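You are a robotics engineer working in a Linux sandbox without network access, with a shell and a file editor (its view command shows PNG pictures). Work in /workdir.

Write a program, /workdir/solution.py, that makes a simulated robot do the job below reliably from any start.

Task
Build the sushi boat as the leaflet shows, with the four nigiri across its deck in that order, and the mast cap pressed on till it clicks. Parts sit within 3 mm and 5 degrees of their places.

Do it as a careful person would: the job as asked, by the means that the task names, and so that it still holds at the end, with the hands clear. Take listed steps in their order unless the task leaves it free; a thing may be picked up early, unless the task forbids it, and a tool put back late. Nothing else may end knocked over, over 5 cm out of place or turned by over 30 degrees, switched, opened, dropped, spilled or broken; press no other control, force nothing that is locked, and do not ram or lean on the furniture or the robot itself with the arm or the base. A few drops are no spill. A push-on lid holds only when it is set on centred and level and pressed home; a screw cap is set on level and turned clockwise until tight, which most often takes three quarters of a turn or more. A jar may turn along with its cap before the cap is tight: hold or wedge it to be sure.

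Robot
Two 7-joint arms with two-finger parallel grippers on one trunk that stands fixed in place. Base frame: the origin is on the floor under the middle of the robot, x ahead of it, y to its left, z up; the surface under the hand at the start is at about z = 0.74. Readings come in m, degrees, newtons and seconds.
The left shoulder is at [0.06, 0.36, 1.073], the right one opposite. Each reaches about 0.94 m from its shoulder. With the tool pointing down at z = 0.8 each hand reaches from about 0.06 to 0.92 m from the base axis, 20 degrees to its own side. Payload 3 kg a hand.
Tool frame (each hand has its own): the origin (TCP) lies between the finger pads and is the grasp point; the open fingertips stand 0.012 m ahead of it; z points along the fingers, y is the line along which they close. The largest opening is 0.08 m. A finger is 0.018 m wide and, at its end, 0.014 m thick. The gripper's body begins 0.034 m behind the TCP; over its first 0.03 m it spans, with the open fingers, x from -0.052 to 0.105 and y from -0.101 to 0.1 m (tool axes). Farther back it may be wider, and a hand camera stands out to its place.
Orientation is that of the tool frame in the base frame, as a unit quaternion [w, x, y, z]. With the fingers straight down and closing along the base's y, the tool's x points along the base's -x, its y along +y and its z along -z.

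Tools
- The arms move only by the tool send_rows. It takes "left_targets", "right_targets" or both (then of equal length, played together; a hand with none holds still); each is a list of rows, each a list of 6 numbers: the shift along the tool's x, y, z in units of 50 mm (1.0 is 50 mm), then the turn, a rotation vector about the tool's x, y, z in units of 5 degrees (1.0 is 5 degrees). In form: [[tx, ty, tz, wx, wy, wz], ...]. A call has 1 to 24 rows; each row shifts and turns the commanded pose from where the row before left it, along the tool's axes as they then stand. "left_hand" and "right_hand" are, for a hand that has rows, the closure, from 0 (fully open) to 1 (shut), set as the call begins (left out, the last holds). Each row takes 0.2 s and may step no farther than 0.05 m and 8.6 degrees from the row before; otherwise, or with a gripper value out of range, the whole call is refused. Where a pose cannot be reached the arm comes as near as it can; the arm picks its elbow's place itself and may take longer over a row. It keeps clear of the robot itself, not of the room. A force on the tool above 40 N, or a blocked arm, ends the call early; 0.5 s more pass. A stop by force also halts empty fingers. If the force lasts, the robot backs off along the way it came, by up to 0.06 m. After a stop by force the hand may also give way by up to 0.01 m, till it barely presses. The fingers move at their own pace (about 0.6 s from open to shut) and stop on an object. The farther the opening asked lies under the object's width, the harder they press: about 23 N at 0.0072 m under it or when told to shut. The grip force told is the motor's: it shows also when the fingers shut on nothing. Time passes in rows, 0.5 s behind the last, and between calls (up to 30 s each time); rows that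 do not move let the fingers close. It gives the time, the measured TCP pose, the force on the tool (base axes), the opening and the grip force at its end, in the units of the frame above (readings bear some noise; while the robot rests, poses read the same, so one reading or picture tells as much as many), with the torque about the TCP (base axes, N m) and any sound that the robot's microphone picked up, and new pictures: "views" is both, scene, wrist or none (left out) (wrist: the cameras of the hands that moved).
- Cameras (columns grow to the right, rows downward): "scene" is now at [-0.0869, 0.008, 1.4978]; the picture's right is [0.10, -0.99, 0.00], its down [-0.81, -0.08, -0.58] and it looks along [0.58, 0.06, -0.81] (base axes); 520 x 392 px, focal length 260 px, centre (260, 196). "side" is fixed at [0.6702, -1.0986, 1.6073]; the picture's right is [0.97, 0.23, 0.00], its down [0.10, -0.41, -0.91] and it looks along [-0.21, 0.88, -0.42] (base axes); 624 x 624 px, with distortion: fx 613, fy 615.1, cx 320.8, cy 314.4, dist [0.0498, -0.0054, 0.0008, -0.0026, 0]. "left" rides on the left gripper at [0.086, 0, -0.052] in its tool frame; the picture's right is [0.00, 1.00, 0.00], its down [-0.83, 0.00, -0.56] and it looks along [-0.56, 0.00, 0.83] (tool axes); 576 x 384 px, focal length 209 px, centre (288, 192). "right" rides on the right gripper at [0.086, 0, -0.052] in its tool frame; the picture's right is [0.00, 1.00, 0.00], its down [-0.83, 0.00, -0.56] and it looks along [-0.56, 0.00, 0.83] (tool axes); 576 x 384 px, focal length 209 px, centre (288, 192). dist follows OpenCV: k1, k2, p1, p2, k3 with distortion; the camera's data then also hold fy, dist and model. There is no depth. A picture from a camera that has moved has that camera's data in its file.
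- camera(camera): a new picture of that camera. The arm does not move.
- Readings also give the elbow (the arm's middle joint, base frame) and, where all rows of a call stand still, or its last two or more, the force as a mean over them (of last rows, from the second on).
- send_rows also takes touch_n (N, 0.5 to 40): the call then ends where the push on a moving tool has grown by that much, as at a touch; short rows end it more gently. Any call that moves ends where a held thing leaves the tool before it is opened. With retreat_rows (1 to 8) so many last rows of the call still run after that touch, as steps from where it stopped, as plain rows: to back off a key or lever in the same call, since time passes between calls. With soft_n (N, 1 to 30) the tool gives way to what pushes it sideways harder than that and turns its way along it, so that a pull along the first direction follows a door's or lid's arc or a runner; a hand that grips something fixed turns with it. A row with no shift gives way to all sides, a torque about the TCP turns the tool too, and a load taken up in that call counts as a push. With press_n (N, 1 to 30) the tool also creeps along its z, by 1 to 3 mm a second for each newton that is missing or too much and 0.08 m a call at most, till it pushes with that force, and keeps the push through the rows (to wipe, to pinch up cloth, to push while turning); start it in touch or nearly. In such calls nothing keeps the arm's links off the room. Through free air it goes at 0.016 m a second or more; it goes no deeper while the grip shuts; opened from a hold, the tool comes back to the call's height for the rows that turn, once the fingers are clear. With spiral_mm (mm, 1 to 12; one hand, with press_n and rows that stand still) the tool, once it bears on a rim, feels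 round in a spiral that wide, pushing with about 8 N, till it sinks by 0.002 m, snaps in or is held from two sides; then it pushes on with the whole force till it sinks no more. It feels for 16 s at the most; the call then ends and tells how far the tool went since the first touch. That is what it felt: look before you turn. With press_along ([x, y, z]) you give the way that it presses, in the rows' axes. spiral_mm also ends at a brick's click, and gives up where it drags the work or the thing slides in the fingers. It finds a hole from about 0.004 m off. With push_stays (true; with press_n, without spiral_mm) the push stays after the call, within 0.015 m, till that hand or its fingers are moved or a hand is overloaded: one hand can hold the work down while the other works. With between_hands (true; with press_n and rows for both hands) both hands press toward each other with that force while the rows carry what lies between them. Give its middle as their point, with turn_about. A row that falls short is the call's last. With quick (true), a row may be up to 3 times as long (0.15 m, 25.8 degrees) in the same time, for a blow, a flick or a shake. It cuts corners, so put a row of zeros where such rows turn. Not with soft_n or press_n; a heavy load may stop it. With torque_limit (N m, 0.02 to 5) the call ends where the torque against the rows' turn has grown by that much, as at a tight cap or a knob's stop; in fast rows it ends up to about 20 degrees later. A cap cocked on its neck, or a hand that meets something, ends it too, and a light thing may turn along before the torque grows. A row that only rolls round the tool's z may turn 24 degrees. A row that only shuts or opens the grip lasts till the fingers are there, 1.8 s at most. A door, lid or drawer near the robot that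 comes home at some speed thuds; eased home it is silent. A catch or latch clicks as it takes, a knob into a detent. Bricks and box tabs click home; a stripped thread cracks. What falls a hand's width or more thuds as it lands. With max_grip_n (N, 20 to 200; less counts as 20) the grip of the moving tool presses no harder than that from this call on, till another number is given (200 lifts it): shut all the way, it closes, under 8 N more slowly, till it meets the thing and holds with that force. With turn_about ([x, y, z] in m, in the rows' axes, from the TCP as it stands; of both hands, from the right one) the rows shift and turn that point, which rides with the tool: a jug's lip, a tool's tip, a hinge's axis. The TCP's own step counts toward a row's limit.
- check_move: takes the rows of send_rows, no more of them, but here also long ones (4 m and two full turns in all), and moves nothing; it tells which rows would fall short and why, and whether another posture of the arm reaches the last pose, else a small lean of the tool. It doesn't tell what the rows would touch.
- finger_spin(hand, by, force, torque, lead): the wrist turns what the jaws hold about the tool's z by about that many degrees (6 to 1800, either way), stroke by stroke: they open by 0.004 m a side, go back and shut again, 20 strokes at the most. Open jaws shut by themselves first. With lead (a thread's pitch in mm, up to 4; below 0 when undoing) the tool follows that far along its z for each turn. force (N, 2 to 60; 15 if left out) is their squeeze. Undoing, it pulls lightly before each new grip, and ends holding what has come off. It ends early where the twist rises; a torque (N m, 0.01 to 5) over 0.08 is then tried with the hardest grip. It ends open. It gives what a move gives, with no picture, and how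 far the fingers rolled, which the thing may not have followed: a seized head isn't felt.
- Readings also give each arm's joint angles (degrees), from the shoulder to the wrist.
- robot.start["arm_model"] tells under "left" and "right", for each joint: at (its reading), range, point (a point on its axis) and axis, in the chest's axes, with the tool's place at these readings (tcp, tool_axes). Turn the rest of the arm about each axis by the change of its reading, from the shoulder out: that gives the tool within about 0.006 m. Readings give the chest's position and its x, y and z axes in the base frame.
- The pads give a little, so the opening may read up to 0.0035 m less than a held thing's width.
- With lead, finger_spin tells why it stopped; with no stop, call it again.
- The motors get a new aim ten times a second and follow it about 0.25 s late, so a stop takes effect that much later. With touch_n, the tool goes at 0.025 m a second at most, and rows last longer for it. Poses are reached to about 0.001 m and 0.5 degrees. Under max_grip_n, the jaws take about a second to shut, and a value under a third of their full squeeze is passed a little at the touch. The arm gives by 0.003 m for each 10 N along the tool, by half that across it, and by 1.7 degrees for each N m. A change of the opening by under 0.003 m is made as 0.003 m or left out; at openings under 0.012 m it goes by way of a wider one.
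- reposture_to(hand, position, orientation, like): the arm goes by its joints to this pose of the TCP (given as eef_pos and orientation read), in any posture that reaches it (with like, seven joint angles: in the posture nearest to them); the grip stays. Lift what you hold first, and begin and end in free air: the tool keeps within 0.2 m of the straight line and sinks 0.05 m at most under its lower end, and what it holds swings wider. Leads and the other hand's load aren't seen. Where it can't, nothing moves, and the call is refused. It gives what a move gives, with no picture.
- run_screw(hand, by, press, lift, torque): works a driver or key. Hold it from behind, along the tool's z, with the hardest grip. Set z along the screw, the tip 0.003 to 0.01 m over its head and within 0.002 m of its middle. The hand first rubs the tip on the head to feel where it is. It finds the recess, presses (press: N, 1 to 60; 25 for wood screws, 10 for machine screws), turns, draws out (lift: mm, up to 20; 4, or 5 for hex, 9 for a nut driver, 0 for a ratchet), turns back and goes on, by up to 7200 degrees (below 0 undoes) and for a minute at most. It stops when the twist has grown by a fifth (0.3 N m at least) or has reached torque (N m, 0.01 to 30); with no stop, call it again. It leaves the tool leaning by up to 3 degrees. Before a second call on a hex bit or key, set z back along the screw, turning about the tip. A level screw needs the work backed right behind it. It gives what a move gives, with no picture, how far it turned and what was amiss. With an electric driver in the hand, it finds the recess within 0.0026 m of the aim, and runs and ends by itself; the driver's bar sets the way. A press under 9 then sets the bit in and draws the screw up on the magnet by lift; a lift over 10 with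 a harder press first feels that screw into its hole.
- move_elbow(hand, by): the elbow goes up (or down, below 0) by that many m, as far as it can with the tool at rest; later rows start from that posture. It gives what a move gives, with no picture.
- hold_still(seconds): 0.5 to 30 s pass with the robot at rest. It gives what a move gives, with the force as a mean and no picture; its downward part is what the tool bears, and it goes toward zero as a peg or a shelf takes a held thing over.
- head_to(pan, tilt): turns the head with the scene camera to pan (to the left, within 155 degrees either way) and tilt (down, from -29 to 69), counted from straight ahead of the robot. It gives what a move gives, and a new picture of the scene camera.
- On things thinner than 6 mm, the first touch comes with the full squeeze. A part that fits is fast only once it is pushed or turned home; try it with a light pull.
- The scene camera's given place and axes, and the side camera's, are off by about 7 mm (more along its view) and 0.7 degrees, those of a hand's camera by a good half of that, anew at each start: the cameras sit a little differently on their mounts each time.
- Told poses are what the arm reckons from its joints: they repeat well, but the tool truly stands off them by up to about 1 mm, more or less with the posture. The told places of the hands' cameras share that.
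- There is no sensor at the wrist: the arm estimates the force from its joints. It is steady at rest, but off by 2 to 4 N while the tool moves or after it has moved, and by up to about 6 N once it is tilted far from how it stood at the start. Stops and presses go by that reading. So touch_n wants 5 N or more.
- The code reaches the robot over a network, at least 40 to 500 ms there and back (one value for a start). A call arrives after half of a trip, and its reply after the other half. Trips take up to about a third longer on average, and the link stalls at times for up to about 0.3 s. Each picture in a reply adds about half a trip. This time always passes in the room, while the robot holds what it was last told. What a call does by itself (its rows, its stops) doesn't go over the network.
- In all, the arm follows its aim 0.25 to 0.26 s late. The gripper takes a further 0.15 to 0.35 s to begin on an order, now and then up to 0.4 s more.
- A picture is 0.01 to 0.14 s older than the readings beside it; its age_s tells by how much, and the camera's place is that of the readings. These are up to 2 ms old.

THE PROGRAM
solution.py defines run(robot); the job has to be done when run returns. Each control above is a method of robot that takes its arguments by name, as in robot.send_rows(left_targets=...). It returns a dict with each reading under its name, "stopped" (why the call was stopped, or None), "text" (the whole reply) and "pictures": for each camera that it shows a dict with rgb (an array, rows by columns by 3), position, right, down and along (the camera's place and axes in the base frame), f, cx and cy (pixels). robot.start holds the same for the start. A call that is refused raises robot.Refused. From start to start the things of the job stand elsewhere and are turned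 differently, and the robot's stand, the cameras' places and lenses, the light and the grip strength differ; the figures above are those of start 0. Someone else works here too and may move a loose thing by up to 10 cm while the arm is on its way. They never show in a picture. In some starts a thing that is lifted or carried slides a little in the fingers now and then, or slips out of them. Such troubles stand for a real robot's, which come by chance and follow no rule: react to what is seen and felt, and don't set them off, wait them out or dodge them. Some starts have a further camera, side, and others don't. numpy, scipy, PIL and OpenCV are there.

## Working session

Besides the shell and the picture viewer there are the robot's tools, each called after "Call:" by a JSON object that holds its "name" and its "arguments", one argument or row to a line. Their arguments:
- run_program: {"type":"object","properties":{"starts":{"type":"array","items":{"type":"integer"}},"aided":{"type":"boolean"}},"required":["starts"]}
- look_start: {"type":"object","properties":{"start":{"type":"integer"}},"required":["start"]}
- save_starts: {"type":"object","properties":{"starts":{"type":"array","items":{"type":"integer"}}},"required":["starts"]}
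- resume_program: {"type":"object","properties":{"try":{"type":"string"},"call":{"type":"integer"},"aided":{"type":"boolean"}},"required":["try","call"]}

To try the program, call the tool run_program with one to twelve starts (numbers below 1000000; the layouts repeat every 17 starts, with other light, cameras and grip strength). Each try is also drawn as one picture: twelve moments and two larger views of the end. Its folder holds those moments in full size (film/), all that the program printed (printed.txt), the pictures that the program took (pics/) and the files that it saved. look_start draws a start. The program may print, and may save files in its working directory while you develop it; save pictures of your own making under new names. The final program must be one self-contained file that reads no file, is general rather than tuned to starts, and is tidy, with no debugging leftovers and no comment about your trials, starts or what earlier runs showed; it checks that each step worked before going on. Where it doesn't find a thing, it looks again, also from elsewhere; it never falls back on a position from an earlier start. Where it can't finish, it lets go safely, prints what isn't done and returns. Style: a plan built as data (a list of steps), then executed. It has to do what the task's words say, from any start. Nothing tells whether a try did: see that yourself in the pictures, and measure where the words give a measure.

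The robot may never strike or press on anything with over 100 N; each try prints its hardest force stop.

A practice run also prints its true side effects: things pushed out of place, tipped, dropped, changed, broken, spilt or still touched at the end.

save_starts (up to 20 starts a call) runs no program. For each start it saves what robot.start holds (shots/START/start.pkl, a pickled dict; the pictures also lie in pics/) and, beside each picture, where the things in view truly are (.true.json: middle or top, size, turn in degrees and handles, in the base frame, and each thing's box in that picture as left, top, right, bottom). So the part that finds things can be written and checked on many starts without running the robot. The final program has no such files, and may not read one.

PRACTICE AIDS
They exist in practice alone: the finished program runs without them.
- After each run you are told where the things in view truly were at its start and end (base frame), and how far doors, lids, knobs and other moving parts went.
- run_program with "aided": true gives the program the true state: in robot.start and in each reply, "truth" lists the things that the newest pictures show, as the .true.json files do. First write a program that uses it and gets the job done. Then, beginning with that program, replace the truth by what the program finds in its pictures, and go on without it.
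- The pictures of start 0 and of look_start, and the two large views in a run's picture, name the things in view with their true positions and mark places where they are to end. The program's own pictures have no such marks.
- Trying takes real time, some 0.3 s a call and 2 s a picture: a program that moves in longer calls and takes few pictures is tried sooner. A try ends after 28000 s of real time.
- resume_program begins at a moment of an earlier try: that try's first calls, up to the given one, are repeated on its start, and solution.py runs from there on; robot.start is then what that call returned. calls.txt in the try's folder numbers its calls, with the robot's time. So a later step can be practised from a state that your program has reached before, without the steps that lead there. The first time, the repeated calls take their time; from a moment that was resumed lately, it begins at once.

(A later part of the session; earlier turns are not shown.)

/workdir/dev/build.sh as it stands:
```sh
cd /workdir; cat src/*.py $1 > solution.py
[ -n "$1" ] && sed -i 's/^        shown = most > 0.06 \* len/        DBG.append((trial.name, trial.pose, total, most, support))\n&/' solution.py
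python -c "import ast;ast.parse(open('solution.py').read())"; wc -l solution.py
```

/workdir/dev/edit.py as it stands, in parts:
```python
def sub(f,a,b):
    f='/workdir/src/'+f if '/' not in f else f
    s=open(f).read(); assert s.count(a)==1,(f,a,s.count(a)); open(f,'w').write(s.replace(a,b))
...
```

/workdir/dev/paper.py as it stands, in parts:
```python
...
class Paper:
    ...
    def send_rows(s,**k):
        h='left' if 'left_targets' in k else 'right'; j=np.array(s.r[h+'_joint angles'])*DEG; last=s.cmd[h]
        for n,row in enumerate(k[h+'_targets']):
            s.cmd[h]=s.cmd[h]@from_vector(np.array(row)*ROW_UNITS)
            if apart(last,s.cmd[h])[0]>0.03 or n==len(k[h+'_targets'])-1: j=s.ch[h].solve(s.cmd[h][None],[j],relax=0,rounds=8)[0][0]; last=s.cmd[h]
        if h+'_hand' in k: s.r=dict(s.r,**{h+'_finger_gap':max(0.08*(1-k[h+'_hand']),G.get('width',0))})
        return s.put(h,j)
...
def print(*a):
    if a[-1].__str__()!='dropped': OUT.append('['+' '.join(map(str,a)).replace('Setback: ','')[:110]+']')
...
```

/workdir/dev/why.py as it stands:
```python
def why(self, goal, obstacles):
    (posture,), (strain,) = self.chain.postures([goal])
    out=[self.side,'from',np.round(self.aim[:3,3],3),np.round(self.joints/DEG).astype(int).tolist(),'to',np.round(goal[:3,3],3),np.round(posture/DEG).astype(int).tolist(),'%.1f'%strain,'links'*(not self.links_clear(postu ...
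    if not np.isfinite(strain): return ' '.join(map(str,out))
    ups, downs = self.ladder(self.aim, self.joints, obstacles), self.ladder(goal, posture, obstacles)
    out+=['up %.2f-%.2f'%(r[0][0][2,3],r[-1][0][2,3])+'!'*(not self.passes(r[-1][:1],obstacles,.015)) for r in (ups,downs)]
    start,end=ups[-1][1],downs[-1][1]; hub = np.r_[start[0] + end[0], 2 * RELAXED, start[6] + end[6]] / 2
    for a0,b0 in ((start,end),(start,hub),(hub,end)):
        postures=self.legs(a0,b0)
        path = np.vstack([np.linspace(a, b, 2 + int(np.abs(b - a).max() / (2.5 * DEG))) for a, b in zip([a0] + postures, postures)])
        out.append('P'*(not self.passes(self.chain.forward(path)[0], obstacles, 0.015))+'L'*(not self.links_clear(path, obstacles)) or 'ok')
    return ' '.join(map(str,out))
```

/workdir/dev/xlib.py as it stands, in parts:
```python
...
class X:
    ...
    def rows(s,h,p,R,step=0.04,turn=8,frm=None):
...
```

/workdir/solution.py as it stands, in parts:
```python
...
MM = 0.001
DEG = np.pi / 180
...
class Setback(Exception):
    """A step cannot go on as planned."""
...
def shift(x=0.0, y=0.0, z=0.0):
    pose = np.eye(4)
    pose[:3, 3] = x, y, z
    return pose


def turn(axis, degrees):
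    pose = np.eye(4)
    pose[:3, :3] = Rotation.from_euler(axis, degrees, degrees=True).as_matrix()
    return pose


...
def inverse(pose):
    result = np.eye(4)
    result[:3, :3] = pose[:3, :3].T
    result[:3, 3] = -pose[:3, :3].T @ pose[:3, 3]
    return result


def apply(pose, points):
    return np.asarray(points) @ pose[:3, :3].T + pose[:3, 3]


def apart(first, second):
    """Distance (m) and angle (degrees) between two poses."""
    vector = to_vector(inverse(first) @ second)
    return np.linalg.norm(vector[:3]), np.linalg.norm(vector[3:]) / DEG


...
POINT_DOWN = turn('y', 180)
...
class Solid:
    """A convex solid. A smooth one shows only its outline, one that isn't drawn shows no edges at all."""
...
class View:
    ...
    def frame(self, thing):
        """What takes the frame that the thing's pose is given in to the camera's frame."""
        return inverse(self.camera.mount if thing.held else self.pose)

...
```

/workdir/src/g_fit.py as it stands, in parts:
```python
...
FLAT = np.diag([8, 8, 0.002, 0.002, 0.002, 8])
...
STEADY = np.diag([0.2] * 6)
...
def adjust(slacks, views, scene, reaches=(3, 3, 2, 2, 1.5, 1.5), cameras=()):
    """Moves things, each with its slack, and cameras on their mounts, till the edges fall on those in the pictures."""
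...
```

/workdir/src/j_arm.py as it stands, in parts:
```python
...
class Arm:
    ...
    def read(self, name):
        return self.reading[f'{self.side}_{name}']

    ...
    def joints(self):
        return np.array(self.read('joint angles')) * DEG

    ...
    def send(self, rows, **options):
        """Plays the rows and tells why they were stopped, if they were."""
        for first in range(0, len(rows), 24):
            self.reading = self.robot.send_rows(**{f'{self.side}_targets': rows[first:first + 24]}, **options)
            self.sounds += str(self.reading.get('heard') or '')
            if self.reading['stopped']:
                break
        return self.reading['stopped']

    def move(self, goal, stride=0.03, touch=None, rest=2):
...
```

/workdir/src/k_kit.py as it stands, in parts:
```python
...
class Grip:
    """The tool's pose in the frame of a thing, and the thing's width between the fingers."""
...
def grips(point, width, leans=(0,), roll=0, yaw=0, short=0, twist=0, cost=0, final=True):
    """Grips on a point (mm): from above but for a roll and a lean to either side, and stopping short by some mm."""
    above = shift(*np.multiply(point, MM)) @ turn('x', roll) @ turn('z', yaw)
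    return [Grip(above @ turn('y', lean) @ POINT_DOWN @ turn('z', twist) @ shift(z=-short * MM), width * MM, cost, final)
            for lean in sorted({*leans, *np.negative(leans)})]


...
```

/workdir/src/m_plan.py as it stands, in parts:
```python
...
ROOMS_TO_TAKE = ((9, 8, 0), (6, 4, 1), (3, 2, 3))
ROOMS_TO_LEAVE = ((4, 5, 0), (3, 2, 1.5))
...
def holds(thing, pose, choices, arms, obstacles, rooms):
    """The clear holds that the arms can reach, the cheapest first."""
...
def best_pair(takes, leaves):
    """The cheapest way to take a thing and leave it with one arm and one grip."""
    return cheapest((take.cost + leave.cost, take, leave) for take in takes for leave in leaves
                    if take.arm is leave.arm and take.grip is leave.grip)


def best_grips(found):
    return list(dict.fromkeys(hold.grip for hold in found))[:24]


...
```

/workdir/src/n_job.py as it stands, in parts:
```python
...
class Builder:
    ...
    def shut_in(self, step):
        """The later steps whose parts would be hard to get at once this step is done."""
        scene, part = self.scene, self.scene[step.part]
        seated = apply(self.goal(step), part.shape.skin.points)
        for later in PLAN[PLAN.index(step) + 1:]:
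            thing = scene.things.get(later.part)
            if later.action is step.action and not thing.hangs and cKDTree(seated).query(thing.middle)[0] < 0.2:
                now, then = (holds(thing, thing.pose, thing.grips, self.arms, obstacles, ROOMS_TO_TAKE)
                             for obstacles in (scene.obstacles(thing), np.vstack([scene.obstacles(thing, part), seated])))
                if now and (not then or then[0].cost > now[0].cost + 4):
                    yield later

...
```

```bash
cd /workdir && cat src/c_hues.py src/d_chain.py | cut -c1-200; bash dev/build.sh; awk 'length>120{print FILENAME": "FNR": "length}' src/*.py
```

```text
# ---------------------------------------------------------------- colours

PALETTE = {
    'table': '231812 3d2b24 503930 55423e 664c42 725b57 6f656c 8f828e',
    'walnut': '221109 342628 543a30 6e5855 9b92a1',
    'pine': '77634a 9f886f bba994 c3ab8b e0c8ac dfcfc1 f8e6cc',
    'oak': '412413 7d5b41 9d765d a98b7f c6aeb2',
    'green': '5d6a3f 60753b 78904e 819878 8ea663 a6bdaa',
    'blue': '101220 29283e 1b2c59 343f6a 2c4a8c 7d91cc',
    'red': '5b110e 76322e 9a2521 a93b3c 9f5f6d dcb6d4',
    'tuna': '801922 782b2e a72733 bb384b b65465 b77e91',
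    'prawn': '8d5450 b17674 d8786f de9898 e9b3ba f1cdd9',
    'omelette': '382004 5e3c06 8a5c06 b4840c 826828 c2a026 c0a347 eecf41 fcec73 ebde99',
    'mackerel': '4d5c75 637494 748bb2 889abb 98b1da bbd2f4',
    'rice': '7a7a83 98989e aeb2c3 c8c8cc eef1f8',
    'cloth': '882423 999398 b4b0b8 ccc9d2 eef1f8',
    'paper': '64646c 7a6d58 80736c 9c8e88 969aaa b2b2be ccd1e4 eef1f8',
    'slate': '303440 3f4659 484a57 545d73 78829f',
    'brass': '361c09 462803 6b4817 977845 a07c24 e8cc70 fff6dc',
}


def tone(rgb):
    """Colours as points in a space in which one unit is about what a material varies by."""
    logs = np.log(rgb + 16.0)
    chroma = logs[:, :2] - logs[:, 1:]
    size = np.linalg.norm(chroma, axis=1, keepdims=True) / 0.4 + 1e-6
    chroma = chroma * np.arcsinh(size) / size
    return np.c_[chroma @ [1, 1] / 0.12, chroma @ [1, -1] / 0.07, logs.mean(axis=1) / 0.17]


@lru_cache(maxsize=None)
def likelihoods(material=None):
    """How well each of 64 x 64 x 64 colours suits the material, or any material."""
    if not material:
        return sum(likelihoods(name) for name in PALETTE)
    swatches = tone(np.array([list(bytes.fromhex(code)) for code in PALETTE[material].split()]))
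    colours = tone(np.indices((64, 64, 64)).reshape(3, -1).T * 4 + 2)
    fits = sum((1 + ((colours - swatch) ** 2).sum(axis=1) / 6) ** -4.5 for swatch in swatches)
    return (fits / len(swatches)).astype(np.float32)


def odds(material, instead, codes):
    """How far each of these colours speaks for the material (up to 1) or against it (down to -1)."""
    own = likelihoods(material)[codes]
    rivals = likelihoods(instead)[codes] + 0.04 * (likelihoods()[codes] - own)
    return np.clip(np.log(own / (rivals + 3e-4) + 1e-9) / 2, -1, 1)


# ---------------------------------------------------------------- kinematics

class Chain:
    """Forward and inverse kinematics of one arm, for many postures at once."""

    def __init__(self, model, chest):
        self.zero = np.array(model['at']) * DEG
        self.low, self.high = np.array(model['range']).T * DEG
        self.points = apply(chest, model['point'])
        self.axes = unit(np.array(model['axis']) @ chest[:3, :3].T)
        self.tool = chest @ from_axes(model['tcp'], model['tool_axes'])
        self.cross = np.array([np.cross(np.eye(3), axis) for axis in self.axes])
        self.shunned = []  # postures that the robot has refused

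    def forward(self, joints):
        """Tool poses, and the points and axes of the joints."""
        angles = np.atleast_2d(joints) - self.zero
        count = len(angles)
        frame = np.tile(np.eye(4), (count, 1, 1))
        step = frame.copy()
        points, axes = np.empty((count, 7, 3)), np.empty((count, 7, 3))
        sines, versines = np.sin(angles), 1 - np.cos(angles)
        for j, (point, axis, cross) in enumerate(zip(self.points, self.axes, self.cross)):
            points[:, j] = frame[:, :3, :3] @ point + frame[:, :3, 3]
            axes[:, j] = frame[:, :3, :3] @ axis
            step[:, :3, :3] = (np.eye(3) + sines[:, j, None, None] * cross
                               + versines[:, j, None, None] * (cross @ cross))
            step[:, :3, 3] = point - step[:, :3, :3] @ point
            frame = frame @ step
        return frame @ self.tool, points, axes

    def solve(self, targets, seeds, relax=0.3, rounds=40):
        """Postures near the seeds that reach the targets, and whether they do."""
        joints = np.array(seeds, float)
        for i in range(rounds + 1):
            tools, points, axes = self.forward(joints)
            twist = Rotation.from_matrix(targets[:, :3, :3] @ tools[:, :3, :3].transpose(0, 2, 1))
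            error = np.c_[targets[:, :3, 3] - tools[:, :3, 3], 0.3 * twist.as_rotvec()]
            if i == rounds:
                break
            levers = np.cross(axes, tools[:, None, :3, 3] - points)
            jacobian = np.concatenate([levers, 0.3 * axes], axis=2).transpose(0, 2, 1)
            wish = -relax * self.strain_slope(joints) * (i < rounds - 10)
            error = error - (jacobian @ wish[..., None])[..., 0]
            square = jacobian @ jacobian.transpose(0, 2, 1) + 2e-4 * np.eye(6)
            step = wish + (jacobian.transpose(0, 2, 1) @ np.linalg.solve(square, error[..., None]))[..., 0]
            step /= np.maximum(1, np.abs(step).max(axis=1, keepdims=True) / 0.35)
            joints = np.clip(joints + step, self.low + 4 * DEG, self.high - 4 * DEG)
        return joints, np.linalg.norm(error, axis=1) < 0.5 * MM

    def excess(self, joints):
        """How far each joint is inside the last part of its range (signed)."""
        margin = np.array([30, 20, 30, 25, 30, 25, 30]) * DEG
        low = self.low + margin + np.array([0, 0, 0, 20, 0, 20, 0]) * DEG
        return joints - np.clip(joints, low, self.high - margin)

    def strain_slope(self, joints):
        slope = self.excess(joints)
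        slope[:, 2] += 0.4 * joints[:, 2]
        return slope

    def strain(self, joints):
        """A cost that is low with the elbow up and all joints well inside their ranges."""
        shun = sum(np.exp(-((joints - posture) ** 2).sum(axis=1)) for posture in self.shunned)
        return 6 * (self.excess(joints) ** 2).sum(axis=1) + 0.4 * joints[:, 2] ** 2 + 0.1 * joints[:, 4] ** 2 + shun

    def postures(self, targets):
        """The easiest posture for each target and its strain (inf where there is none)."""
        targets = np.array(targets)
        reach = targets[:, :3, 3] - self.points[0]
        bearing = np.arctan2(reach[:, 1], reach[:, 0]) * self.axes[0, 2]
        postures, strains = np.zeros((len(targets), 7)), np.full(len(targets), np.inf)
        for twist in (0, -1, 1):
            index = np.flatnonzero(strains > 4)
            if len(index):
                seeds = np.tile(np.array([-40 * twist, 20, 40 * twist, 115, 70 * twist, 50, 0]) * DEG, (3, len(index), 1))
                seeds[..., 0] += bearing[index]
                seeds[..., 6] = np.array([[-150], [-45], [60]]) * DEG
                joints, reached = self.solve(np.tile(targets[index], (3, 1, 1)), seeds.reshape(-1, 7))
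                for k, posture, strain in zip(np.tile(index, 3)[reached], joints[reached], self.strain(joints[reached])):
                    if strain < strains[k]:
                        postures[k], strains[k] = posture, strain
        return postures, strains
2266 solution.py
src/d_chain.py: 78: 122
src/d_chain.py: 82: 121
src/e_parts.py: 107: 135
src/g_fit.py: 4: 121
src/g_fit.py: 142: 124
src/g_fit.py: 145: 123
src/h_find.py: 134: 123
src/h_find.py: 164: 123
src/j_arm.py: 204: 126
src/k_kit.py: 24: 121
src/k_kit.py: 30: 121
src/k_kit.py: 60: 123
src/l_scene.py: 31: 124
src/m_plan.py: 65: 122
src/m_plan.py: 101: 128
src/m_plan.py: 122: 123
src/m_plan.py: 167: 122
src/n_job.py: 8: 121
src/n_job.py: 137: 123
src/n_job.py: 463: 122
```

```bash
cd /workdir && awk 'length>120{print FILENAME":"FNR":"$0}' src/*.py; sed -n 60,112p src/e_parts.py
```

```text
src/d_chain.py:78:                seeds = np.tile(np.array([-40 * twist, 20, 40 * twist, 115, 70 * twist, 50, 0]) * DEG, (3, len(index), 1))
src/d_chain.py:82:                for k, posture, strain in zip(np.tile(index, 3)[reached], joints[reached], self.strain(joints[reached])):
src/e_parts.py:107:    sections = [[(9, 0, 13.2, 12.3 + margin / 2 * whole), (9, 0, 14.7, -7)], [(10, 6, 14.7, -7), (11, 6, 22.6, -19), (11, 3, 26, -34)]]
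src/g_fit.py:4:# The rows of a slack are the ways in which a pose may be off: in mm along, then in degrees about, the axes of its frame.
src/g_fit.py:142:    sliding = np.vstack([STEADY, np.pad(3 * downs, ((0, 0), (0, 3))), np.diag([0, 0, 0, 0.5, 8 if thing.soft else 0.3, 0])])
src/g_fit.py:145:    starts += [(shift(x * MM) @ turn('y', swing), BETWEEN_PADS, 0.85) for x, swing in ((-4, 0), (4, 0), (0, -10), (0, 10))]
src/h_find.py:134:        poses = np.array([shift(*place) @ turn('z', angle) @ turn('y', tilt) @ shift(*-tip) for angle in range(0, 360, 2)])
src/h_find.py:164:        if self.thing.pose is not None and support > 0.5 and np.less(apart(trial.pose, self.thing.pose), (0.004, 5)).all():
src/j_arm.py:204:        pairs = dict.fromkeys(tuple(np.abs(own - level).argmin() for own in heights) for level in np.sort(np.hstack(heights)))
src/k_kit.py:24:    return [Grip(above @ turn('y', lean) @ POINT_DOWN @ turn('z', twist) @ shift(z=-short * MM), width * MM, cost, final)
src/k_kit.py:30:    choices = [grip for x, z, cost in places for grip in grips((x, 0, z), 12, (0, 15, 30), cost=cost, final=abs(x) < 50)]
src/k_kit.py:60:    choices += grips(ends, 60, (35, 45, 55), short=5, cost=2) + grips(ends, 60, (45, 55, 65, 75, 90), short=8, final=False)
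src/l_scene.py:31:        solids = [Solid(apply(inverse(thing.pose) @ part.pose, solid.corners) / MM, solid.colour, solid.smooth, solid.drawn)
src/m_plan.py:65:        result += [replace(hold, arm=arm, cost=hold.cost + extra) for hold, posture, extra in zip(clear, postures, strain)
src/m_plan.py:101:                cost, take, leave = best_pair(takes, holds(thing, leaning, best_grips(takes), first, obstacles, ROOMS_TO_LEAVE))
src/m_plan.py:122:    return np.array([shift(*place) @ turn('y', angle) @ facing for place in MEETING_PLACES for angle in range(0, 360, 30)])
src/m_plan.py:167:    point = top[np.argmax(np.minimum(tree.query(top[:, :2])[0], 0.03) - 0.3 * np.linalg.norm(top - thing.middle, axis=1))]
src/n_job.py:8:FEELERS = ((0, 0), (0, 0), (1.5, 0), (-1.5, 0), (0, 1.3), (0, -1.3), (3.2, 0), (-3.2, 0))  # mm along and across the pads
src/n_job.py:137:            adjust({scene[name]: FLAT for name in names}, views, scene.known(), reaches, [arm.camera for arm in self.arms])
src/n_job.py:463:                             for obstacles in (scene.obstacles(thing), np.vstack([scene.obstacles(thing, part), seated])))

def mast_shape():
    return Shape([Solid(ring(4, 4, 0) + block(6, 6, 2.5, 75), 'walnut'), Solid(block(8.9, 8.9, 75, 80), 'walnut'),
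                  Solid(block(4, 4, 80, 167) + ring(3, 3, 171), 'walnut'),
                  Solid(lathe([(3.05, 171), (3.05, 179.7), (1.75, 181)]), 'brass', smooth=True)])


def sail_shape():
    solids = [Solid(block(46, 7, z, z + 8.3), 'walnut') for z in (0, 77.7)]
    solids += [Solid(block(42, 6.8, 8.3, 21), 'blue'), Solid(block(42, 6.8, 21, 77.7), 'cloth')]
    solids += [Solid(block(8, 0.2, 54.5, 70.5, 27 * side, 6.8 * side), 'red', drawn=False) for side in (-1, 1)]
    return Shape(solids, loop(ring(4.4, 4.4, 86)))


def cap_shape():
    knob = [(7.5, 11), (9.2, 14), (9.4, 17), (8.2, 20), (5.1, 23.5), (0.5, 27)]
    return Shape([Solid(lathe([(8, 0), (8, 11)]), 'brass', smooth=True), Solid(lathe(knob), 'brass', smooth=True)],
                 spacing=2)


def stand_shape():
    return Shape([Solid(block(50.5, 62, 0, 26), 'oak'), Solid(block(4, 4, 26, 50, -8, 45), drawn=False)], spacing=5)


def slate_shape():
    return Shape([Solid(block(115, 45, 0, 12), 'slate')], spacing=5)


def leaflet_shape():
    """A board that leans back along y, with its prop behind it."""
    face = [(-210, -96.5, 2), (210, -96.5, 2), (210, 96.5, 267), (-210, 96.5, 267)]
    back = [(x, y + 2, z - 2) for x, y, z in face]
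    prop = back + [(x, 98.5, 0) for x in (-210, 210)]
    return Shape([Solid(face + back, 'paper', drawn=False), Solid(prop, drawn=False)], loop(face), spacing=10)


@lru_cache(maxsize=None)
def hand_shape(opening, margin, whole=True):
    """The gripper in its tool frame, grown by the margin except at the pads."""
    solids = [Solid(ring(19 + margin, 101 + margin, margin - 34) + ring(25 + margin, 103 + margin, -104)
                    + ring(32 + margin, 25, -90))]
    if whole:
        camera = [(94 + margin, margin - 50), (106 + margin, -68), (88, -84), (30, -102), (30, margin - 87)]
        solids += [Solid([(x, side * (12 + margin), z) for x, z in camera for side in (-1, 1)]),
                   Solid(block(11 + margin, 16 + margin, -80, margin - 44, x=-41)),
                   Solid(block(44 + margin, 67 + margin, -140, -104, y=23)),
                   Solid(block(44 + margin, 44 + margin, -190, -104))]
    sections = [[(9, 0, 13.2, 12.3 + margin / 2 * whole), (9, 0, 14.7, -7)], [(10, 6, 14.7, -7), (11, 6, 22.6, -19), (11, 3, 26, -34)]]
    for side, section in itertools.product((-1, 1), sections):
        solids.append(Solid([(i * (half + margin / 2), side * (opening / 2 + y), z)
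                             for half, inner, outer, z in section for i in (-1, 1)
                             for y in (inner, outer + margin / 2)]))
    return Shape(solids, spacing=6)
```

```bash
cd /workdir && cp -r src /tmp/src_bak_$(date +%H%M) && cat > /tmp/e.py <<'E'
exec(open('dev/edit.py').read())
sub('d_chain.py','''                seeds = np.tile(np.array([-40 * twist, 20, 40 * twist, 115, 70 * twist, 50, 0]) * DEG, (3, len(index), 1))
''','''                seed = np.array([-40 * twist, 20, 40 * twist, 115, 70 * twist, 50, 0]) * DEG
                seeds = np.tile(seed, (3, len(index), 1))
''')
sub('d_chain.py','''                for k, posture, strain in zip(np.tile(index, 3)[reached], joints[reached], self.strain(joints[reached])):
''','''                joints = joints[reached]
                for k, posture, strain in zip(np.tile(index, 3)[reached], joints, self.strain(joints)):
''')
sub('e_parts.py','(9, 0, 14.7, -7)], [(10,','(9, 0, 14.7, -7)],\n                [(10,')
sub('g_fit.py',"# The rows of a slack are the ways in which a pose may be off: in mm along, then in degrees about, the axes of its frame.","# The rows of a slack are the ways in which a pose may be off: mm along, then degrees about, the axes of its frame.")
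sub('g_fit.py','''    sliding = np.vstack([STEADY, np.pad(3 * downs, ((0, 0), (0, 3))), np.diag([0, 0, 0, 0.5, 8 if thing.soft else 0.3, 0])])
''','''    swinging = np.diag([0, 0, 0, 0.5, 8 if thing.soft else 0.3, 0])
    sliding = np.vstack([STEADY, np.pad(3 * downs, ((0, 0), (0, 3))), swinging])
''')
sub('g_fit.py',"BETWEEN_PADS, 0.85) for x, swing","BETWEEN_PADS, 0.85)\n               for x, swing")
sub('h_find.py',"@ shift(*-tip) for angle in","@ shift(*-tip)\n                          for angle in")
sub('h_find.py','''        if self.thing.pose is not None and support > 0.5 and np.less(apart(trial.pose, self.thing.pose), (0.004, 5)).all():
''','''        unmoved = self.thing.pose is not None and np.less(apart(trial.pose, self.thing.pose), (0.004, 5)).all()
        if unmoved and support > 0.5:
''')
sub('j_arm.py','''        pairs = dict.fromkeys(tuple(np.abs(own - level).argmin() for own in heights) for level in np.sort(np.hstack(heights)))
''','''        pairs = dict.fromkeys(tuple(np.abs(own - level).argmin() for own in heights)
                              for level in np.sort(np.hstack(heights)))
''')
sub('k_kit.py','''    return [Grip(above @ turn('y', lean) @ POINT_DOWN @ turn('z', twist) @ shift(z=-short * MM), width * MM, cost, final)
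''','''    tool = POINT_DOWN @ turn('z', twist) @ shift(z=-short * MM)
    return [Grip(above @ turn('y', lean) @ tool, width * MM, cost, final)
''')
sub('k_kit.py',"for x, z, cost in places for grip in","for x, z, cost in places\n               for grip in")
sub('k_kit.py',"short=5, cost=2) + grips(ends, 60, (45,","short=5, cost=2)\n    choices += grips(ends, 60, (45,")
sub('l_scene.py','''        solids = [Solid(apply(inverse(thing.pose) @ part.pose, solid.corners) / MM, solid.colour,''','''        back = inverse(thing.pose)
        solids = [Solid(apply(back @ part.pose, solid.corners) / MM, solid.colour,''')
sub('m_plan.py','''cost=hold.cost + extra) for hold, posture, extra in zip(clear, postures, strain)
''','''cost=hold.cost + extra)
                   for hold, posture, extra in zip(clear, postures, strain)
''')
sub('m_plan.py','''                cost, take, leave = best_pair(takes, holds(thing, leaning, best_grips(takes), first, obstacles, ROOMS_TO_LEAVE))
''','''                downs = holds(thing, leaning, best_grips(takes), first, obstacles, ROOMS_TO_LEAVE)
                cost, take, leave = best_pair(takes, downs)
''')
sub('m_plan.py',"@ facing for place in","@ facing\n                     for place in")
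sub('m_plan.py','''    point = top[np.argmax(np.minimum(tree.query(top[:, :2])[0], 0.03) - 0.3 * np.linalg.norm(top - thing.middle, axis=1))]
''','''    room = np.minimum(tree.query(top[:, :2])[0], 0.03)
    point = top[np.argmax(room - 0.3 * np.linalg.norm(top - thing.middle, axis=1))]
''')
sub('n_job.py',"# mm along and across the pads","# mm along, across the pads")
sub('n_job.py','''            adjust({scene[name]: FLAT for name in names}, views, scene.known(), reaches, [arm.camera for arm in self.arms])
''','''            cameras = [arm.camera for arm in self.arms]
            adjust({scene[name]: FLAT for name in names}, views, scene.known(), reaches, cameras)
''')
sub('n_job.py','''                now, then = (holds(thing, thing.pose, thing.grips, self.arms, obstacles, ROOMS_TO_TAKE)
                             for obstacles in (scene.obstacles(thing), np.vstack([scene.obstacles(thing, part), seated])))
''','''                afterwards = np.vstack([scene.obstacles(thing, part), seated])
                now, then = (holds(thing, thing.pose, thing.grips, self.arms, obstacles, ROOMS_TO_TAKE)
                             for obstacles in (scene.obstacles(thing), afterwards))
''')
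sub('j_arm.py','''            self.reading = self.robot.send_rows(**{f'{self.side}_targets': rows[first:first + 24]}, **options)
''','''            try:
                self.reading = self.robot.send_rows(**{f'{self.side}_targets': rows[first:first + 24]}, **options)
            except self.robot.Refused as refusal:
                self.aim = self.pose
                raise Setback(refusal) from refusal
''')
E
python /tmp/e.py && bash dev/build.sh && awk 'length>120{print FILENAME":"FNR":"$0}' src/*.py; cat > dev/unused.py <<'E'
import ast,re,collections
s=open('/workdir/solution.py').read(); t=ast.parse(s)
uses=collections.Counter()
defs=[]
for n in ast.walk(t):
    if isinstance(n,ast.Name): 
        if isinstance(n.ctx,ast.Load): uses[n.id]+=1
    elif isinstance(n,ast.Attribute):
        if isinstance(n.ctx,ast.Load): uses[n.attr]+=1
        else: defs.append(n.attr)
    elif isinstance(n,(ast.FunctionDef,ast.ClassDef)): defs.append(n.name)
    elif isinstance(n,(ast.Import,ast.ImportFrom)): defs+= [a.asname or a.name for a in n.names]
for n in t.body:
    if isinstance(n,ast.Assign): defs+=[x.id for tg in n.targets for x in ast.walk(tg) if isinstance(x,ast.Name)]
print('unused',sorted({d for d in defs if not uses[d]}))
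for f in ast.walk(t):
    if isinstance(f,ast.FunctionDef):
        loads={n.id for n in ast.walk(f) if isinstance(n,ast.Name) and isinstance(n.ctx,ast.Load)}
        st={n.id for n in ast.walk(f) if isinstance(n,ast.Name) and isinstance(n.ctx,ast.Store)}|{a.arg for a in f.args.args}
        u=st-loads-{'_','self'}
        if u: print(f.name,u)
import builtins
known=set(defs)|set(dir(builtins))|{n.id for n in ast.walk(t) if isinstance(n,ast.Name) and isinstance(n.ctx,ast.Store)}|{a.arg for n in ast.walk(t) if isinstance(n,ast.arguments) for a in n.args+n.kwonlyargs+[x for x in (n.vararg,n.kwarg) if x]}|{n.name for n in ast.walk(t) if isinstance(n,ast.ExceptHandler)}
print('undefined',{n.id for n in ast.walk(t) if isinstance(n,ast.Name)}-known)
E
python dev/unused.py; grep -n -i -E "start [0-9]|trial[s ]|earlier run|debug|DBG|open\(" solution.py | cut -c1-120 | head; export OMP_NUM_THREADS=1 OPENBLAS_NUM_THREADS=1; sed -n 1,200p dev/paper.py | grep -n "locate\|search\|shows\|edge_support"
```

```text
2288 solution.py
unused ['__getitem__', '__init__', '__str__', 'run']
survey {'step'}
undefined set()
863:        trial = thing.at(start @ thing.pose)
1006:        trial = self.thing.at(pose)
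1028:        trial = self.thing.at(pose)
1064:    trial = thing.at(thing.pose)
1864:        trial = thing.at(thing.pose)
33:    def locate(b,thing,views,near=UP,radius=np.inf):
```

```bash
cd /workdir && export OMP_NUM_THREADS=1 OPENBLAS_NUM_THREADS=1; sed -n 1,12p dev/paper.py | cut -c1-160; sed -n 28,45p dev/paper.py | cut -c1-160
```

```text
"""dry runs of the whole plan on a paper robot with perfect sight: paper.py P_MOVE P_DROP seed..."""
exec(open('/workdir/dev/lib.py').read()); exec(open('/workdir/dev/why.py').read()); DBG=[]
import types, traceback
P_MOVE,P_DROP=map(float,sys.argv[1:3]); OUT=[]; G={}
class Refused(Exception): pass
class Paper:
    Refused=Refused
    def __init__(s,start):
        s.start=start; s.r={k:v for k,v in start.items() if k!='pictures'}; s.calls=0
        s.ch={h:Chain(start['arm_model'][h],from_axes(start['chest position'],start['chest axes'])) for h in ('left','right')}
        s.cmd={h:qpose(start,h) for h in s.ch}
    def put(s,h,j):
        p=turn('z',R.uniform(0,360))@rest if rest is not None else thing.pose
        p=shift(*(centre[:2]+d-apply(p,thing.shape.middle)[:2]))@p; p=raised(p,TABLE-thing.shape.lowest(p)); m=apply(p,thing.shape.middle)
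        if 0.26<m[0]<0.8 and abs(m[1])<0.58 and not thing.shape.contains(apply(inverse(p),obs[:,:]*[1,1,0]+[0,0,m[2]]),0.003).any(): thing.pose=p; return
class Fake(Builder):
    def survey(b,step): b.scene.mark_ground()
    def locate(b,thing,views,near=UP,radius=np.inf):
        if thing in G['lost']:
            scatter(b,thing,G['lost'].pop(thing),0.12,thing.rests); OUT.append('drop %s t%.0f'%(thing.name,tilt_of(thing.pose)))
        elif thing.grips and not thing.hangs and thing not in b.scene.built and R.random()<P_MOVE and G.get('stuck') is not thing:
            scatter(b,thing,thing.middle,0.1,[None]); OUT.append('move '+thing.name)
        return True
    def refit(b,*a): return True
    def refit_base(b,*a): pass
    def follow_load(b,arm,view): return arm.load not in G['lost']
    def gone(b,*a): return False
    def in_place(b,step,arm,views):
        t=b.scene[step.part]; g=b.goal(step); good=np.linalg.norm((t.pose-g)[:3,3])<0.004
        b.scene.built=[p for p in b.scene.built if p is not t]+[t]*bool(good)
```

```bash
cd /workdir && export OMP_NUM_THREADS=1 OPENBLAS_NUM_THREADS=1; sed -i 's/^class Refused(Exception): pass/&\nedge_support=lambda *a: np.random.uniform(0.4,0.9)/' dev/paper.py; (timeout 500 python dev/paper.py 0.1 0.15 301 302 > /tmp/p1.txt 2>&1 &  timeout 500 python dev/paper.py 0.1 0.15 303 304 > /tmp/p2.txt 2>&1; wait); cut -c1-400 /tmp/p1.txt /tmp/p2.txt
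```

```text
301 L12 ok picks 16 cpu145 move cabin; drop tuna t180; move tuna; pull tuna; drop tuna t90; move tuna*2; drop omelette t0
302 L13 ok picks 20 cpu122 drop tuna t90; drop omelette t0; move omelette; drop mackerel t90
303 L14 ok picks 19 cpu119 drop other railing t90; drop tuna t180; pull tuna; drop tuna t90; drop omelette t90
304 L15 ok picks 20 cpu113 drop cabin t90; drop omelette t90; drop prawn t90*2; move prawn; drop prawn t180
```

```bash
cd /workdir && bash dev/build.sh && md5sum solution.py && cp solution.py /workdir/dev/final_candidate1.py
```

```text
2288 solution.py
8ff03d5c2d466c4823040ae405ba2903  solution.py
```

Call:
{"name": "run_program", "arguments": {
  "starts": [170,171,172,173,174,175,176,177]
}}

```text
start 170: the program ran to its end; ended at 338 s after 122 calls; force stops 0; side effects: none; picture: runs/047_start170/film.png
truly, at the start (base frame, m): boat hull middle [0.5, 0.017, 0.782], turned -89.0 degrees; bamboo deck middle [0.332, -0.029, 0.754], turned 92.0 degrees; boat cabin middle [0.508, 0.307, 0.763], turned -22.0 degrees; cabin roof middle [0.614, 0.463, 0.756], turned -170.0 degrees; boat railing middle [0.362, -0.233, 0.752], turned 115.0 degrees; boat railing middle [0.353, -0.342, 0.752], turned -180.0 degrees; boat mast middle [0.475, -0.335, 0.834], turned -90.0 degrees; boat sail middle [0.56, -0.297, 0.809], turned -90.0 degrees; tuna nigiri middle [0.271, 0.404, 0.753], turned -174.0 degrees; omelette nigiri middle [0.36, 0.448, 0.759], turned -171.0 degrees; prawn nigiri middle [0.584, 0.318, 0.753], turned -128.0 degrees; mackerel nigiri middle [0.528, 0.384, 0.753], turned -113.0 degrees; mast cap middle [0.613, -0.232, 0.749], turned 76.0 degrees; sushi slate middle [0.354, 0.309,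 0.746], turned -90.0 degrees; sushi boat leaflet middle [0.786, 0.045, 0.873], turned -100.0 degrees
truly, at the end (base frame, m): boat hull middle [0.5, 0.017, 0.782], turned -89.0 degrees; bamboo deck middle [0.332, -0.029, 0.754], turned 92.0 degrees; boat cabin middle [0.508, 0.307, 0.763], turned -22.0 degrees; cabin roof middle [0.614, 0.463, 0.756], turned -170.0 degrees; boat railing middle [0.362, -0.233, 0.752], turned 115.0 degrees; boat railing middle [0.353, -0.342, 0.752], turned -180.0 degrees; boat mast middle [0.475, -0.335, 0.834], turned -90.0 degrees; boat sail middle [0.56, -0.297, 0.809], turned -90.0 degrees; tuna nigiri middle [0.271, 0.404, 0.753], turned -174.0 degrees; omelette nigiri middle [0.36, 0.448, 0.759], turned -171.0 degrees; prawn nigiri middle [0.584, 0.318, 0.753], turned -128.0 degrees; mackerel nigiri middle [0.528, 0.384, 0.753], turned -113.0 degrees; mast cap middle [0.613, -0.232, 0.749], turned 76.0 degrees; sushi slate middle [0.354, 0.309, 0.746], turned -90.0 degrees
Stopped: cannot find the sail. Not done: survey parts, build in deck, build in railing, build in other railing, build in cabin, build in roof, build in tuna, build in omelette, build in prawn, build in mackerel, build in mast, build in sail, build in cap, press home cap, inspect parts

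start 171: the program ran to its end; ended at 1195 s after 642 calls; force stops 0; side effects: none; picture: runs/047_start171/film.png
truly, at the start (base frame, m): boat hull middle [0.557, 0.006, 0.782], turned -89.0 degrees; bamboo deck middle [0.379, -0.004, 0.754], turned -87.0 degrees; boat cabin middle [0.543, 0.298, 0.763], turned -140.0 degrees; cabin roof middle [0.445, 0.477, 0.756], turned 3.0 degrees; boat railing middle [0.487, -0.403, 0.752], turned -176.0 degrees; boat railing middle [0.395, -0.258, 0.752], turned -84.0 degrees; boat mast middle [0.525, -0.335, 0.834], turned -90.0 degrees; boat sail middle [0.61, -0.297, 0.809], turned -90.0 degrees; tuna nigiri middle [0.513, 0.484, 0.753], turned -160.0 degrees; omelette nigiri middle [0.371, 0.304, 0.765], turned 102.0 degrees; prawn nigiri middle [0.339, 0.441, 0.753], turned -103.0 degrees; mackerel nigiri middle [0.648, 0.378, 0.753], turned 49.0 degrees; mast cap middle [0.67, -0.373, 0.749], turned -160.0 degrees; sushi slate middle [0.413, 0.283, 0.746], turned -89.0 degrees; sushi boat leaflet middle [0.838, 0.042, 0.873], turned -91.0 degrees
truly, at the end (base frame, m): boat hull middle [0.557, 0.006, 0.782], turned -89.0 degrees; bamboo deck middle [0.556, 0.053, 0.794], turned 91.0 degrees; boat cabin middle [0.553, 0.201, 0.815], turned 91.0 degrees; cabin roof middle [0.553, 0.201, 0.846], turned -179.0 degrees; boat railing middle [0.618, 0.053, 0.804], turned 91.0 degrees; boat railing middle [0.495, 0.052, 0.804], turned -88.0 degrees; boat mast middle [0.56, -0.108, 0.87], turned -89.0 degrees; boat sail middle [0.56, -0.108, 0.903], turned -89.0 degrees; tuna nigiri middle [0.555, 0.122, 0.805], turned -89.0 degrees; omelette nigiri middle [0.556, 0.075, 0.805], turned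 91.0 degrees; prawn nigiri middle [0.557, 0.029, 0.805], turned 91.0 degrees; mackerel nigiri middle [0.558, -0.017, 0.805], turned -89.0 degrees; mast cap middle [0.56, -0.108, 0.965], turned -19.0 degrees; sushi slate middle [0.413, 0.283, 0.746], turned -89.0 degrees

start 172: the program ran to its end; ended at 1569 s after 899 calls; force stops 0; side effects: none; picture: runs/047_start172/film.png
truly, at the start (base frame, m): boat hull middle [0.605, 0.024, 0.782], turned -90.0 degrees; bamboo deck middle [0.458, -0.065, 0.754], turned -90.0 degrees; boat cabin middle [0.571, 0.301, 0.763], turned 154.0 degrees; cabin roof middle [0.597, 0.471, 0.756], turned 114.0 degrees; boat railing middle [0.376, -0.298, 0.752], turned 92.0 degrees; boat railing middle [0.482, -0.296, 0.752], turned 82.0 degrees; boat mast middle [0.575, -0.335, 0.834], turned -90.0 degrees; boat sail middle [0.66, -0.297, 0.809], turned -90.0 degrees; tuna nigiri middle [0.641, 0.39, 0.753], turned 1.0 degrees; omelette nigiri middle [0.393, 0.44, 0.753], turned -70.0 degrees; prawn nigiri middle [0.393, 0.254, 0.753], turned 176.0 degrees; mackerel nigiri middle [0.664, 0.3, 0.753], turned -16.0 degrees; mast cap middle [0.765, -0.254, 0.749], turned 61.0 degrees; sushi slate middle [0.46, 0.3, 0.746], turned -90.0 degrees; sushi boat leaflet middle [0.897, 0.031, 0.873], turned -95.0 degrees
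truly, at the end (base frame, m): boat hull middle [0.605, 0.024, 0.782], turned -90.0 degrees; bamboo deck middle [0.605, 0.071, 0.794], turned -90.0 degrees; boat cabin middle [0.606, 0.218, 0.815], turned -90.0 degrees; cabin roof middle [0.606, 0.219, 0.846], turned 90.0 degrees; boat railing middle [0.544, 0.071, 0.804], turned -90.0 degrees; boat railing middle [0.667, 0.069, 0.804], turned 90.0 degrees; boat mast middle [0.605, -0.09, 0.87], turned -90.0 degrees; boat sail middle [0.605, -0.089, 0.903], turned -91.0 degrees; tuna nigiri middle [0.606, 0.139, 0.805], turned -90.0 degrees; omelette nigiri middle [0.607, 0.094, 0.805], turned -90.0 degrees; prawn nigiri middle [0.605, 0.047, 0.805], turned 90.0 degrees; mackerel nigiri middle [0.606, 0.001, 0.805], turned -90.0 degrees; mast cap middle [0.605, -0.09, 0.965], turned -31.0 degrees; sushi slate middle [0.46, 0.3, 0.746], turned -90.0 degrees
Setback: stopped (right hand): the held thing left the tool; the commanded pose is now the measured one
Setback: stopped (left hand): the held thing left the tool; the commanded pose is now the measured one

start 173: the program ran to its end; ended at 3998 s after 1726 calls; force stops 0; side effects: sb finial on the floor; picture: runs/047_start173/film.png
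truly, at the start (base frame, m): boat hull middle [0.573, 0.102, 0.782], turned -87.0 degrees; bamboo deck middle [0.415, 0.094, 0.754], turned -93.0 degrees; boat cabin middle [0.535, 0.434, 0.763], turned 68.0 degrees; cabin roof middle [0.566, 0.584, 0.756], turned 101.0 degrees; boat railing middle [0.334, -0.179, 0.752], turned -95.0 degrees; boat railing middle [0.443, -0.124, 0.752], turned -102.0 degrees; boat mast middle [0.525, -0.235, 0.834], turned -90.0 degrees; boat sail middle [0.61, -0.197, 0.809], turned -90.0 degrees; tuna nigiri middle [0.416, 0.559, 0.753], turned -83.0 degrees; omelette nigiri middle [0.639, 0.437, 0.753], turned -18.0 degrees; prawn nigiri middle [0.376, 0.362, 0.765], turned -20.0 degrees; mackerel nigiri middle [0.64, 0.512, 0.753], turned 120.0 degrees; mast cap middle [0.705, -0.161, 0.749], turned 54.0 degrees; sushi slate middle [0.388, 0.406, 0.746], turned -94.0 degrees
truly, at the end (base frame, m): boat hull middle [0.573, 0.102, 0.782], turned -87.0 degrees; bamboo deck middle [0.569, 0.148, 0.794], turned -87.0 degrees; boat cabin middle [0.561, 0.296, 0.815], turned -176.0 degrees; cabin roof middle [0.561, 0.296, 0.846], turned -177.0 degrees; boat railing middle [0.509, 0.145, 0.804], turned -86.0 degrees; boat railing middle [0.632, 0.153, 0.804], turned -87.0 degrees; boat mast middle [0.58, -0.012, 0.87], turned -87.0 degrees; boat sail middle [0.579, -0.012, 0.903], turned -87.0 degrees; tuna nigiri middle [0.566, 0.217, 0.805], turned -86.0 degrees; omelette nigiri middle [0.569, 0.171, 0.805], turned -86.0 degrees; prawn nigiri middle [0.571, 0.125, 0.805], turned 94.0 degrees; mackerel nigiri middle [0.573, 0.08, 0.805], turned 94.0 degrees; mast cap middle [-0.152, 0.397, 0.009], turned 32.0 degrees; sushi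 slate middle [0.388, 0.406, 0.746], turned -94.0 degrees
Setback: stopped (right hand): the held thing left the tool; the commanded pose is now the measured one
Setback: cannot find the cap
Setback: cannot find the cap
Setback: cannot find the cap
Setback: cannot find the cap
Setback: cannot find the cap
Setback: cannot find the cap
Setback: cannot find the cap
Setback: cannot find the cap
Setback: cannot find the cap
Setback: cannot find the cap
Setback: cannot find the cap
Setback: cannot find the cap
Setback: cannot find the cap
Setback: cannot find the cap
Setback: cannot find the cap
Setback: cannot find the cap
Stopped: cannot find the cap. Not done: build in cap, press home cap, inspect parts

start 174: the program ran to its end; ended at 1222 s after 696 calls; force stops 0; side effects: none; picture: runs/047_start174/film.png
truly, at the start (base frame, m): boat hull middle [0.636, 0.089, 0.782], turned -93.0 degrees; bamboo deck middle [0.434, 0.07, 0.754], turned -83.0 degrees; boat cabin middle [0.557, 0.577, 0.763], turned -139.0 degrees; cabin roof middle [0.601, 0.37, 0.756], turned -103.0 degrees; boat railing middle [0.5, -0.167, 0.752], turned 100.0 degrees; boat railing middle [0.44, -0.234, 0.752], turned 96.0 degrees; boat mast middle [0.575, -0.285, 0.834], turned -90.0 degrees; boat sail middle [0.66, -0.247, 0.809], turned -90.0 degrees; tuna nigiri middle [0.677, 0.496, 0.753], turned -172.0 degrees; omelette nigiri middle [0.706, 0.379, 0.753], turned 63.0 degrees; prawn nigiri middle [0.465, 0.206, 0.753], turned -100.0 degrees; mackerel nigiri middle [0.458, 0.335, 0.765], turned -6.0 degrees; mast cap middle [0.459, -0.407, 0.749], turned -180.0 degrees; sushi slate middle [0.462, 0.351, 0.746], turned -85.0 degrees
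truly, at the end (base frame, m): boat hull middle [0.636, 0.089, 0.782], turned -93.0 degrees; bamboo deck middle [0.639, 0.135, 0.794], turned -93.0 degrees; boat cabin middle [0.645, 0.283, 0.815], turned 177.0 degrees; cabin roof middle [0.645, 0.282, 0.846], turned -3.0 degrees; boat railing middle [0.7, 0.132, 0.804], turned 87.0 degrees; boat railing middle [0.577, 0.138, 0.804], turned 87.0 degrees; boat mast middle [0.63, -0.025, 0.87], turned -93.0 degrees; boat sail middle [0.63, -0.024, 0.903], turned -93.0 degrees; tuna nigiri middle [0.642, 0.204, 0.805], turned 87.0 degrees; omelette nigiri middle [0.64, 0.159, 0.805], turned 87.0 degrees; prawn nigiri middle [0.637, 0.112, 0.805], turned -93.0 degrees; mackerel nigiri middle [0.634, 0.066, 0.805], turned 87.0 degrees; mast cap middle [0.63, -0.025, 0.965], turned -38.0 degrees; sushi slate middle [0.462, 0.351, 0.746], turned -85.0 degrees

start 175: the program ran to its end; ended at 1468 s after 826 calls; force stops 0; side effects: none; picture: runs/047_start175/film.png
truly, at the start (base frame, m): boat hull middle [0.624, -0.015, 0.782], turned -84.0 degrees; bamboo deck middle [0.442, -0.02, 0.754], turned -90.0 degrees; boat cabin middle [0.476, 0.426, 0.763], turned -113.0 degrees; cabin roof middle [0.627, 0.317, 0.756], turned 95.0 degrees; boat railing middle [0.413, -0.302, 0.752], turned -54.0 degrees; boat railing middle [0.371, -0.083, 0.752], turned 87.0 degrees; boat mast middle [0.575, -0.385, 0.834], turned -90.0 degrees; boat sail middle [0.66, -0.347, 0.809], turned -90.0 degrees; tuna nigiri middle [0.58, 0.253, 0.753], turned -91.0 degrees; omelette nigiri middle [0.457, 0.269, 0.765], turned -176.0 degrees; prawn nigiri middle [0.362, 0.227, 0.753], turned -10.0 degrees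; mackerel nigiri middle [0.667, 0.401, 0.753], turned 179.0 degrees; mast cap middle [0.505, -0.399, 0.749], turned 41.0 degrees; sushi slate middle [0.434, 0.227, 0.746], turned -93.0 degrees
truly, at the end (base frame, m): boat hull middle [0.624, -0.015, 0.782], turned -84.0 degrees; bamboo deck middle [0.618, 0.03, 0.794], turned -84.0 degrees; boat cabin middle [0.602, 0.178, 0.815], turned 6.0 degrees; cabin roof middle [0.602, 0.178, 0.846], turned 6.0 degrees; boat railing middle [0.557, 0.024, 0.804], turned 96.0 degrees; boat railing middle [0.679, 0.038, 0.804], turned 97.0 degrees; boat mast middle [0.636, -0.128, 0.87], turned -173.0 degrees; boat sail middle [0.636, -0.128, 0.903], turned -83.0 degrees; tuna nigiri middle [0.611, 0.099, 0.805], turned 96.0 degrees; omelette nigiri middle [0.616, 0.054, 0.805], turned -84.0 degrees; prawn nigiri middle [0.622, 0.01, 0.805], turned -83.0 degrees; mackerel nigiri middle [0.626, -0.038, 0.805], turned 97.0 degrees; mast cap middle [0.636, -0.128, 0.965], turned 137.0 degrees; sushi slate middle [0.434, 0.227, 0.746], turned -93.0 degrees
Setback: the omelette has slipped

start 176: the program ran to its end; ended at 1734 s after 818 calls; force stops 0; side effects: none; picture: runs/047_start176/film.png
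truly, at the start (base frame, m): boat hull middle [0.607, -0.034, 0.782], turned -93.0 degrees; bamboo deck middle [0.446, -0.011, 0.754], turned -86.0 degrees; boat cabin middle [0.687, 0.36, 0.763], turned 136.0 degrees; cabin roof middle [0.604, 0.269, 0.756], turned -74.0 degrees; boat railing middle [0.407, -0.296, 0.752], turned -105.0 degrees; boat railing middle [0.477, -0.305, 0.752], turned -78.0 degrees; boat mast middle [0.575, -0.385, 0.834], turned -90.0 degrees; boat sail middle [0.66, -0.347, 0.809], turned -90.0 degrees; tuna nigiri middle [0.395, 0.165, 0.76], turned 102.0 degrees; omelette nigiri middle [0.434, 0.371, 0.763], turned 161.0 degrees; prawn nigiri middle [0.381, 0.273, 0.753], turned 6.0 degrees; mackerel nigiri middle [0.614, 0.44, 0.753], turned 94.0 degrees; mast cap middle [0.729, -0.105, 0.749], turned -156.0 degrees; sushi slate middle [0.445, 0.248, 0.746], turned -82.0 degrees; sushi boat leaflet middle [0.879, 0.058, 0.873], turned -90.0 degrees
truly, at the end (base frame, m): boat hull middle [0.607, -0.034, 0.782], turned -93.0 degrees; bamboo deck middle [0.609, 0.011, 0.794], turned -93.0 degrees; boat cabin middle [0.616, 0.16, 0.815], turned -3.0 degrees; cabin roof middle [0.616, 0.16, 0.846], turned 177.0 degrees; boat railing middle [0.548, 0.015, 0.804], turned -93.0 degrees; boat railing middle [0.67, 0.008, 0.804], turned 87.0 degrees; boat mast middle [0.602, -0.148, 0.87], turned 178.0 degrees; boat sail middle [0.602, -0.149, 0.903], turned -93.0 degrees; tuna nigiri middle [0.612, 0.08, 0.805], turned 88.0 degrees; omelette nigiri middle [0.61, 0.035, 0.805], turned -92.0 degrees; prawn nigiri middle [0.608, -0.011, 0.805], turned 87.0 degrees; mackerel nigiri middle [0.605, -0.058, 0.805], turned -93.0 degrees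; mast cap middle [0.602, -0.148, 0.965], turned -133.0 degrees; sushi slate middle [0.445, 0.248, 0.746], turned -82.0 degrees

start 177: the program ran to its end; ended at 1324 s after 673 calls; force stops 0; side effects: none; picture: runs/047_start177/film.png
truly, at the start (base frame, m): boat hull middle [0.592, 0.037, 0.782], turned -95.0 degrees; bamboo deck middle [0.394, 0.028, 0.754], turned -89.0 degrees; boat cabin middle [0.712, 0.322, 0.763], turned 161.0 degrees; cabin roof middle [0.554, 0.405, 0.756], turned -81.0 degrees; boat railing middle [0.388, -0.2, 0.752], turned 94.0 degrees; boat railing middle [0.528, -0.424, 0.752], turned -133.0 degrees; boat mast middle [0.525, -0.335, 0.834], turned -90.0 degrees; boat sail middle [0.61, -0.297, 0.809], turned -90.0 degrees; tuna nigiri middle [0.579, 0.495, 0.753], turned -65.0 degrees; omelette nigiri middle [0.395, 0.384, 0.765], turned -79.0 degrees; prawn nigiri middle [0.401, 0.464, 0.753], turned 57.0 degrees; mackerel nigiri middle [0.356, 0.234, 0.753], turned -150.0 degrees; mast cap middle [0.57, -0.225, 0.749], turned 80.0 degrees; sushi slate middle [0.412, 0.299, 0.746], turned -79.0 degrees; sushi boat leaflet middle [0.848, 0.056, 0.873], turned -92.0 degrees
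truly, at the end (base frame, m): boat hull middle [0.592, 0.037, 0.782], turned -95.0 degrees; bamboo deck middle [0.595, 0.084, 0.794], turned 85.0 degrees; boat cabin middle [0.608, 0.23, 0.815], turned -4.0 degrees; cabin roof middle [0.608, 0.23, 0.846], turned -95.0 degrees; boat railing middle [0.657, 0.078, 0.804], turned 86.0 degrees; boat railing middle [0.534, 0.088, 0.804], turned -95.0 degrees; boat mast middle [0.582, -0.076, 0.87], turned -95.0 degrees; boat sail middle [0.583, -0.076, 0.903], turned -95.0 degrees; tuna nigiri middle [0.601, 0.152, 0.805], turned -95.0 degrees; omelette nigiri middle [0.598, 0.106, 0.805], turned -95.0 degrees; prawn nigiri middle [0.594, 0.06, 0.805], turned -95.0 degrees; mackerel nigiri middle [0.59, 0.015, 0.805], turned 85.0 degrees; mast cap middle [0.582, -0.076, 0.965], turned -39.0 degrees; sushi slate middle [0.412, 0.299, 0.746], turned -79.0 degrees
```

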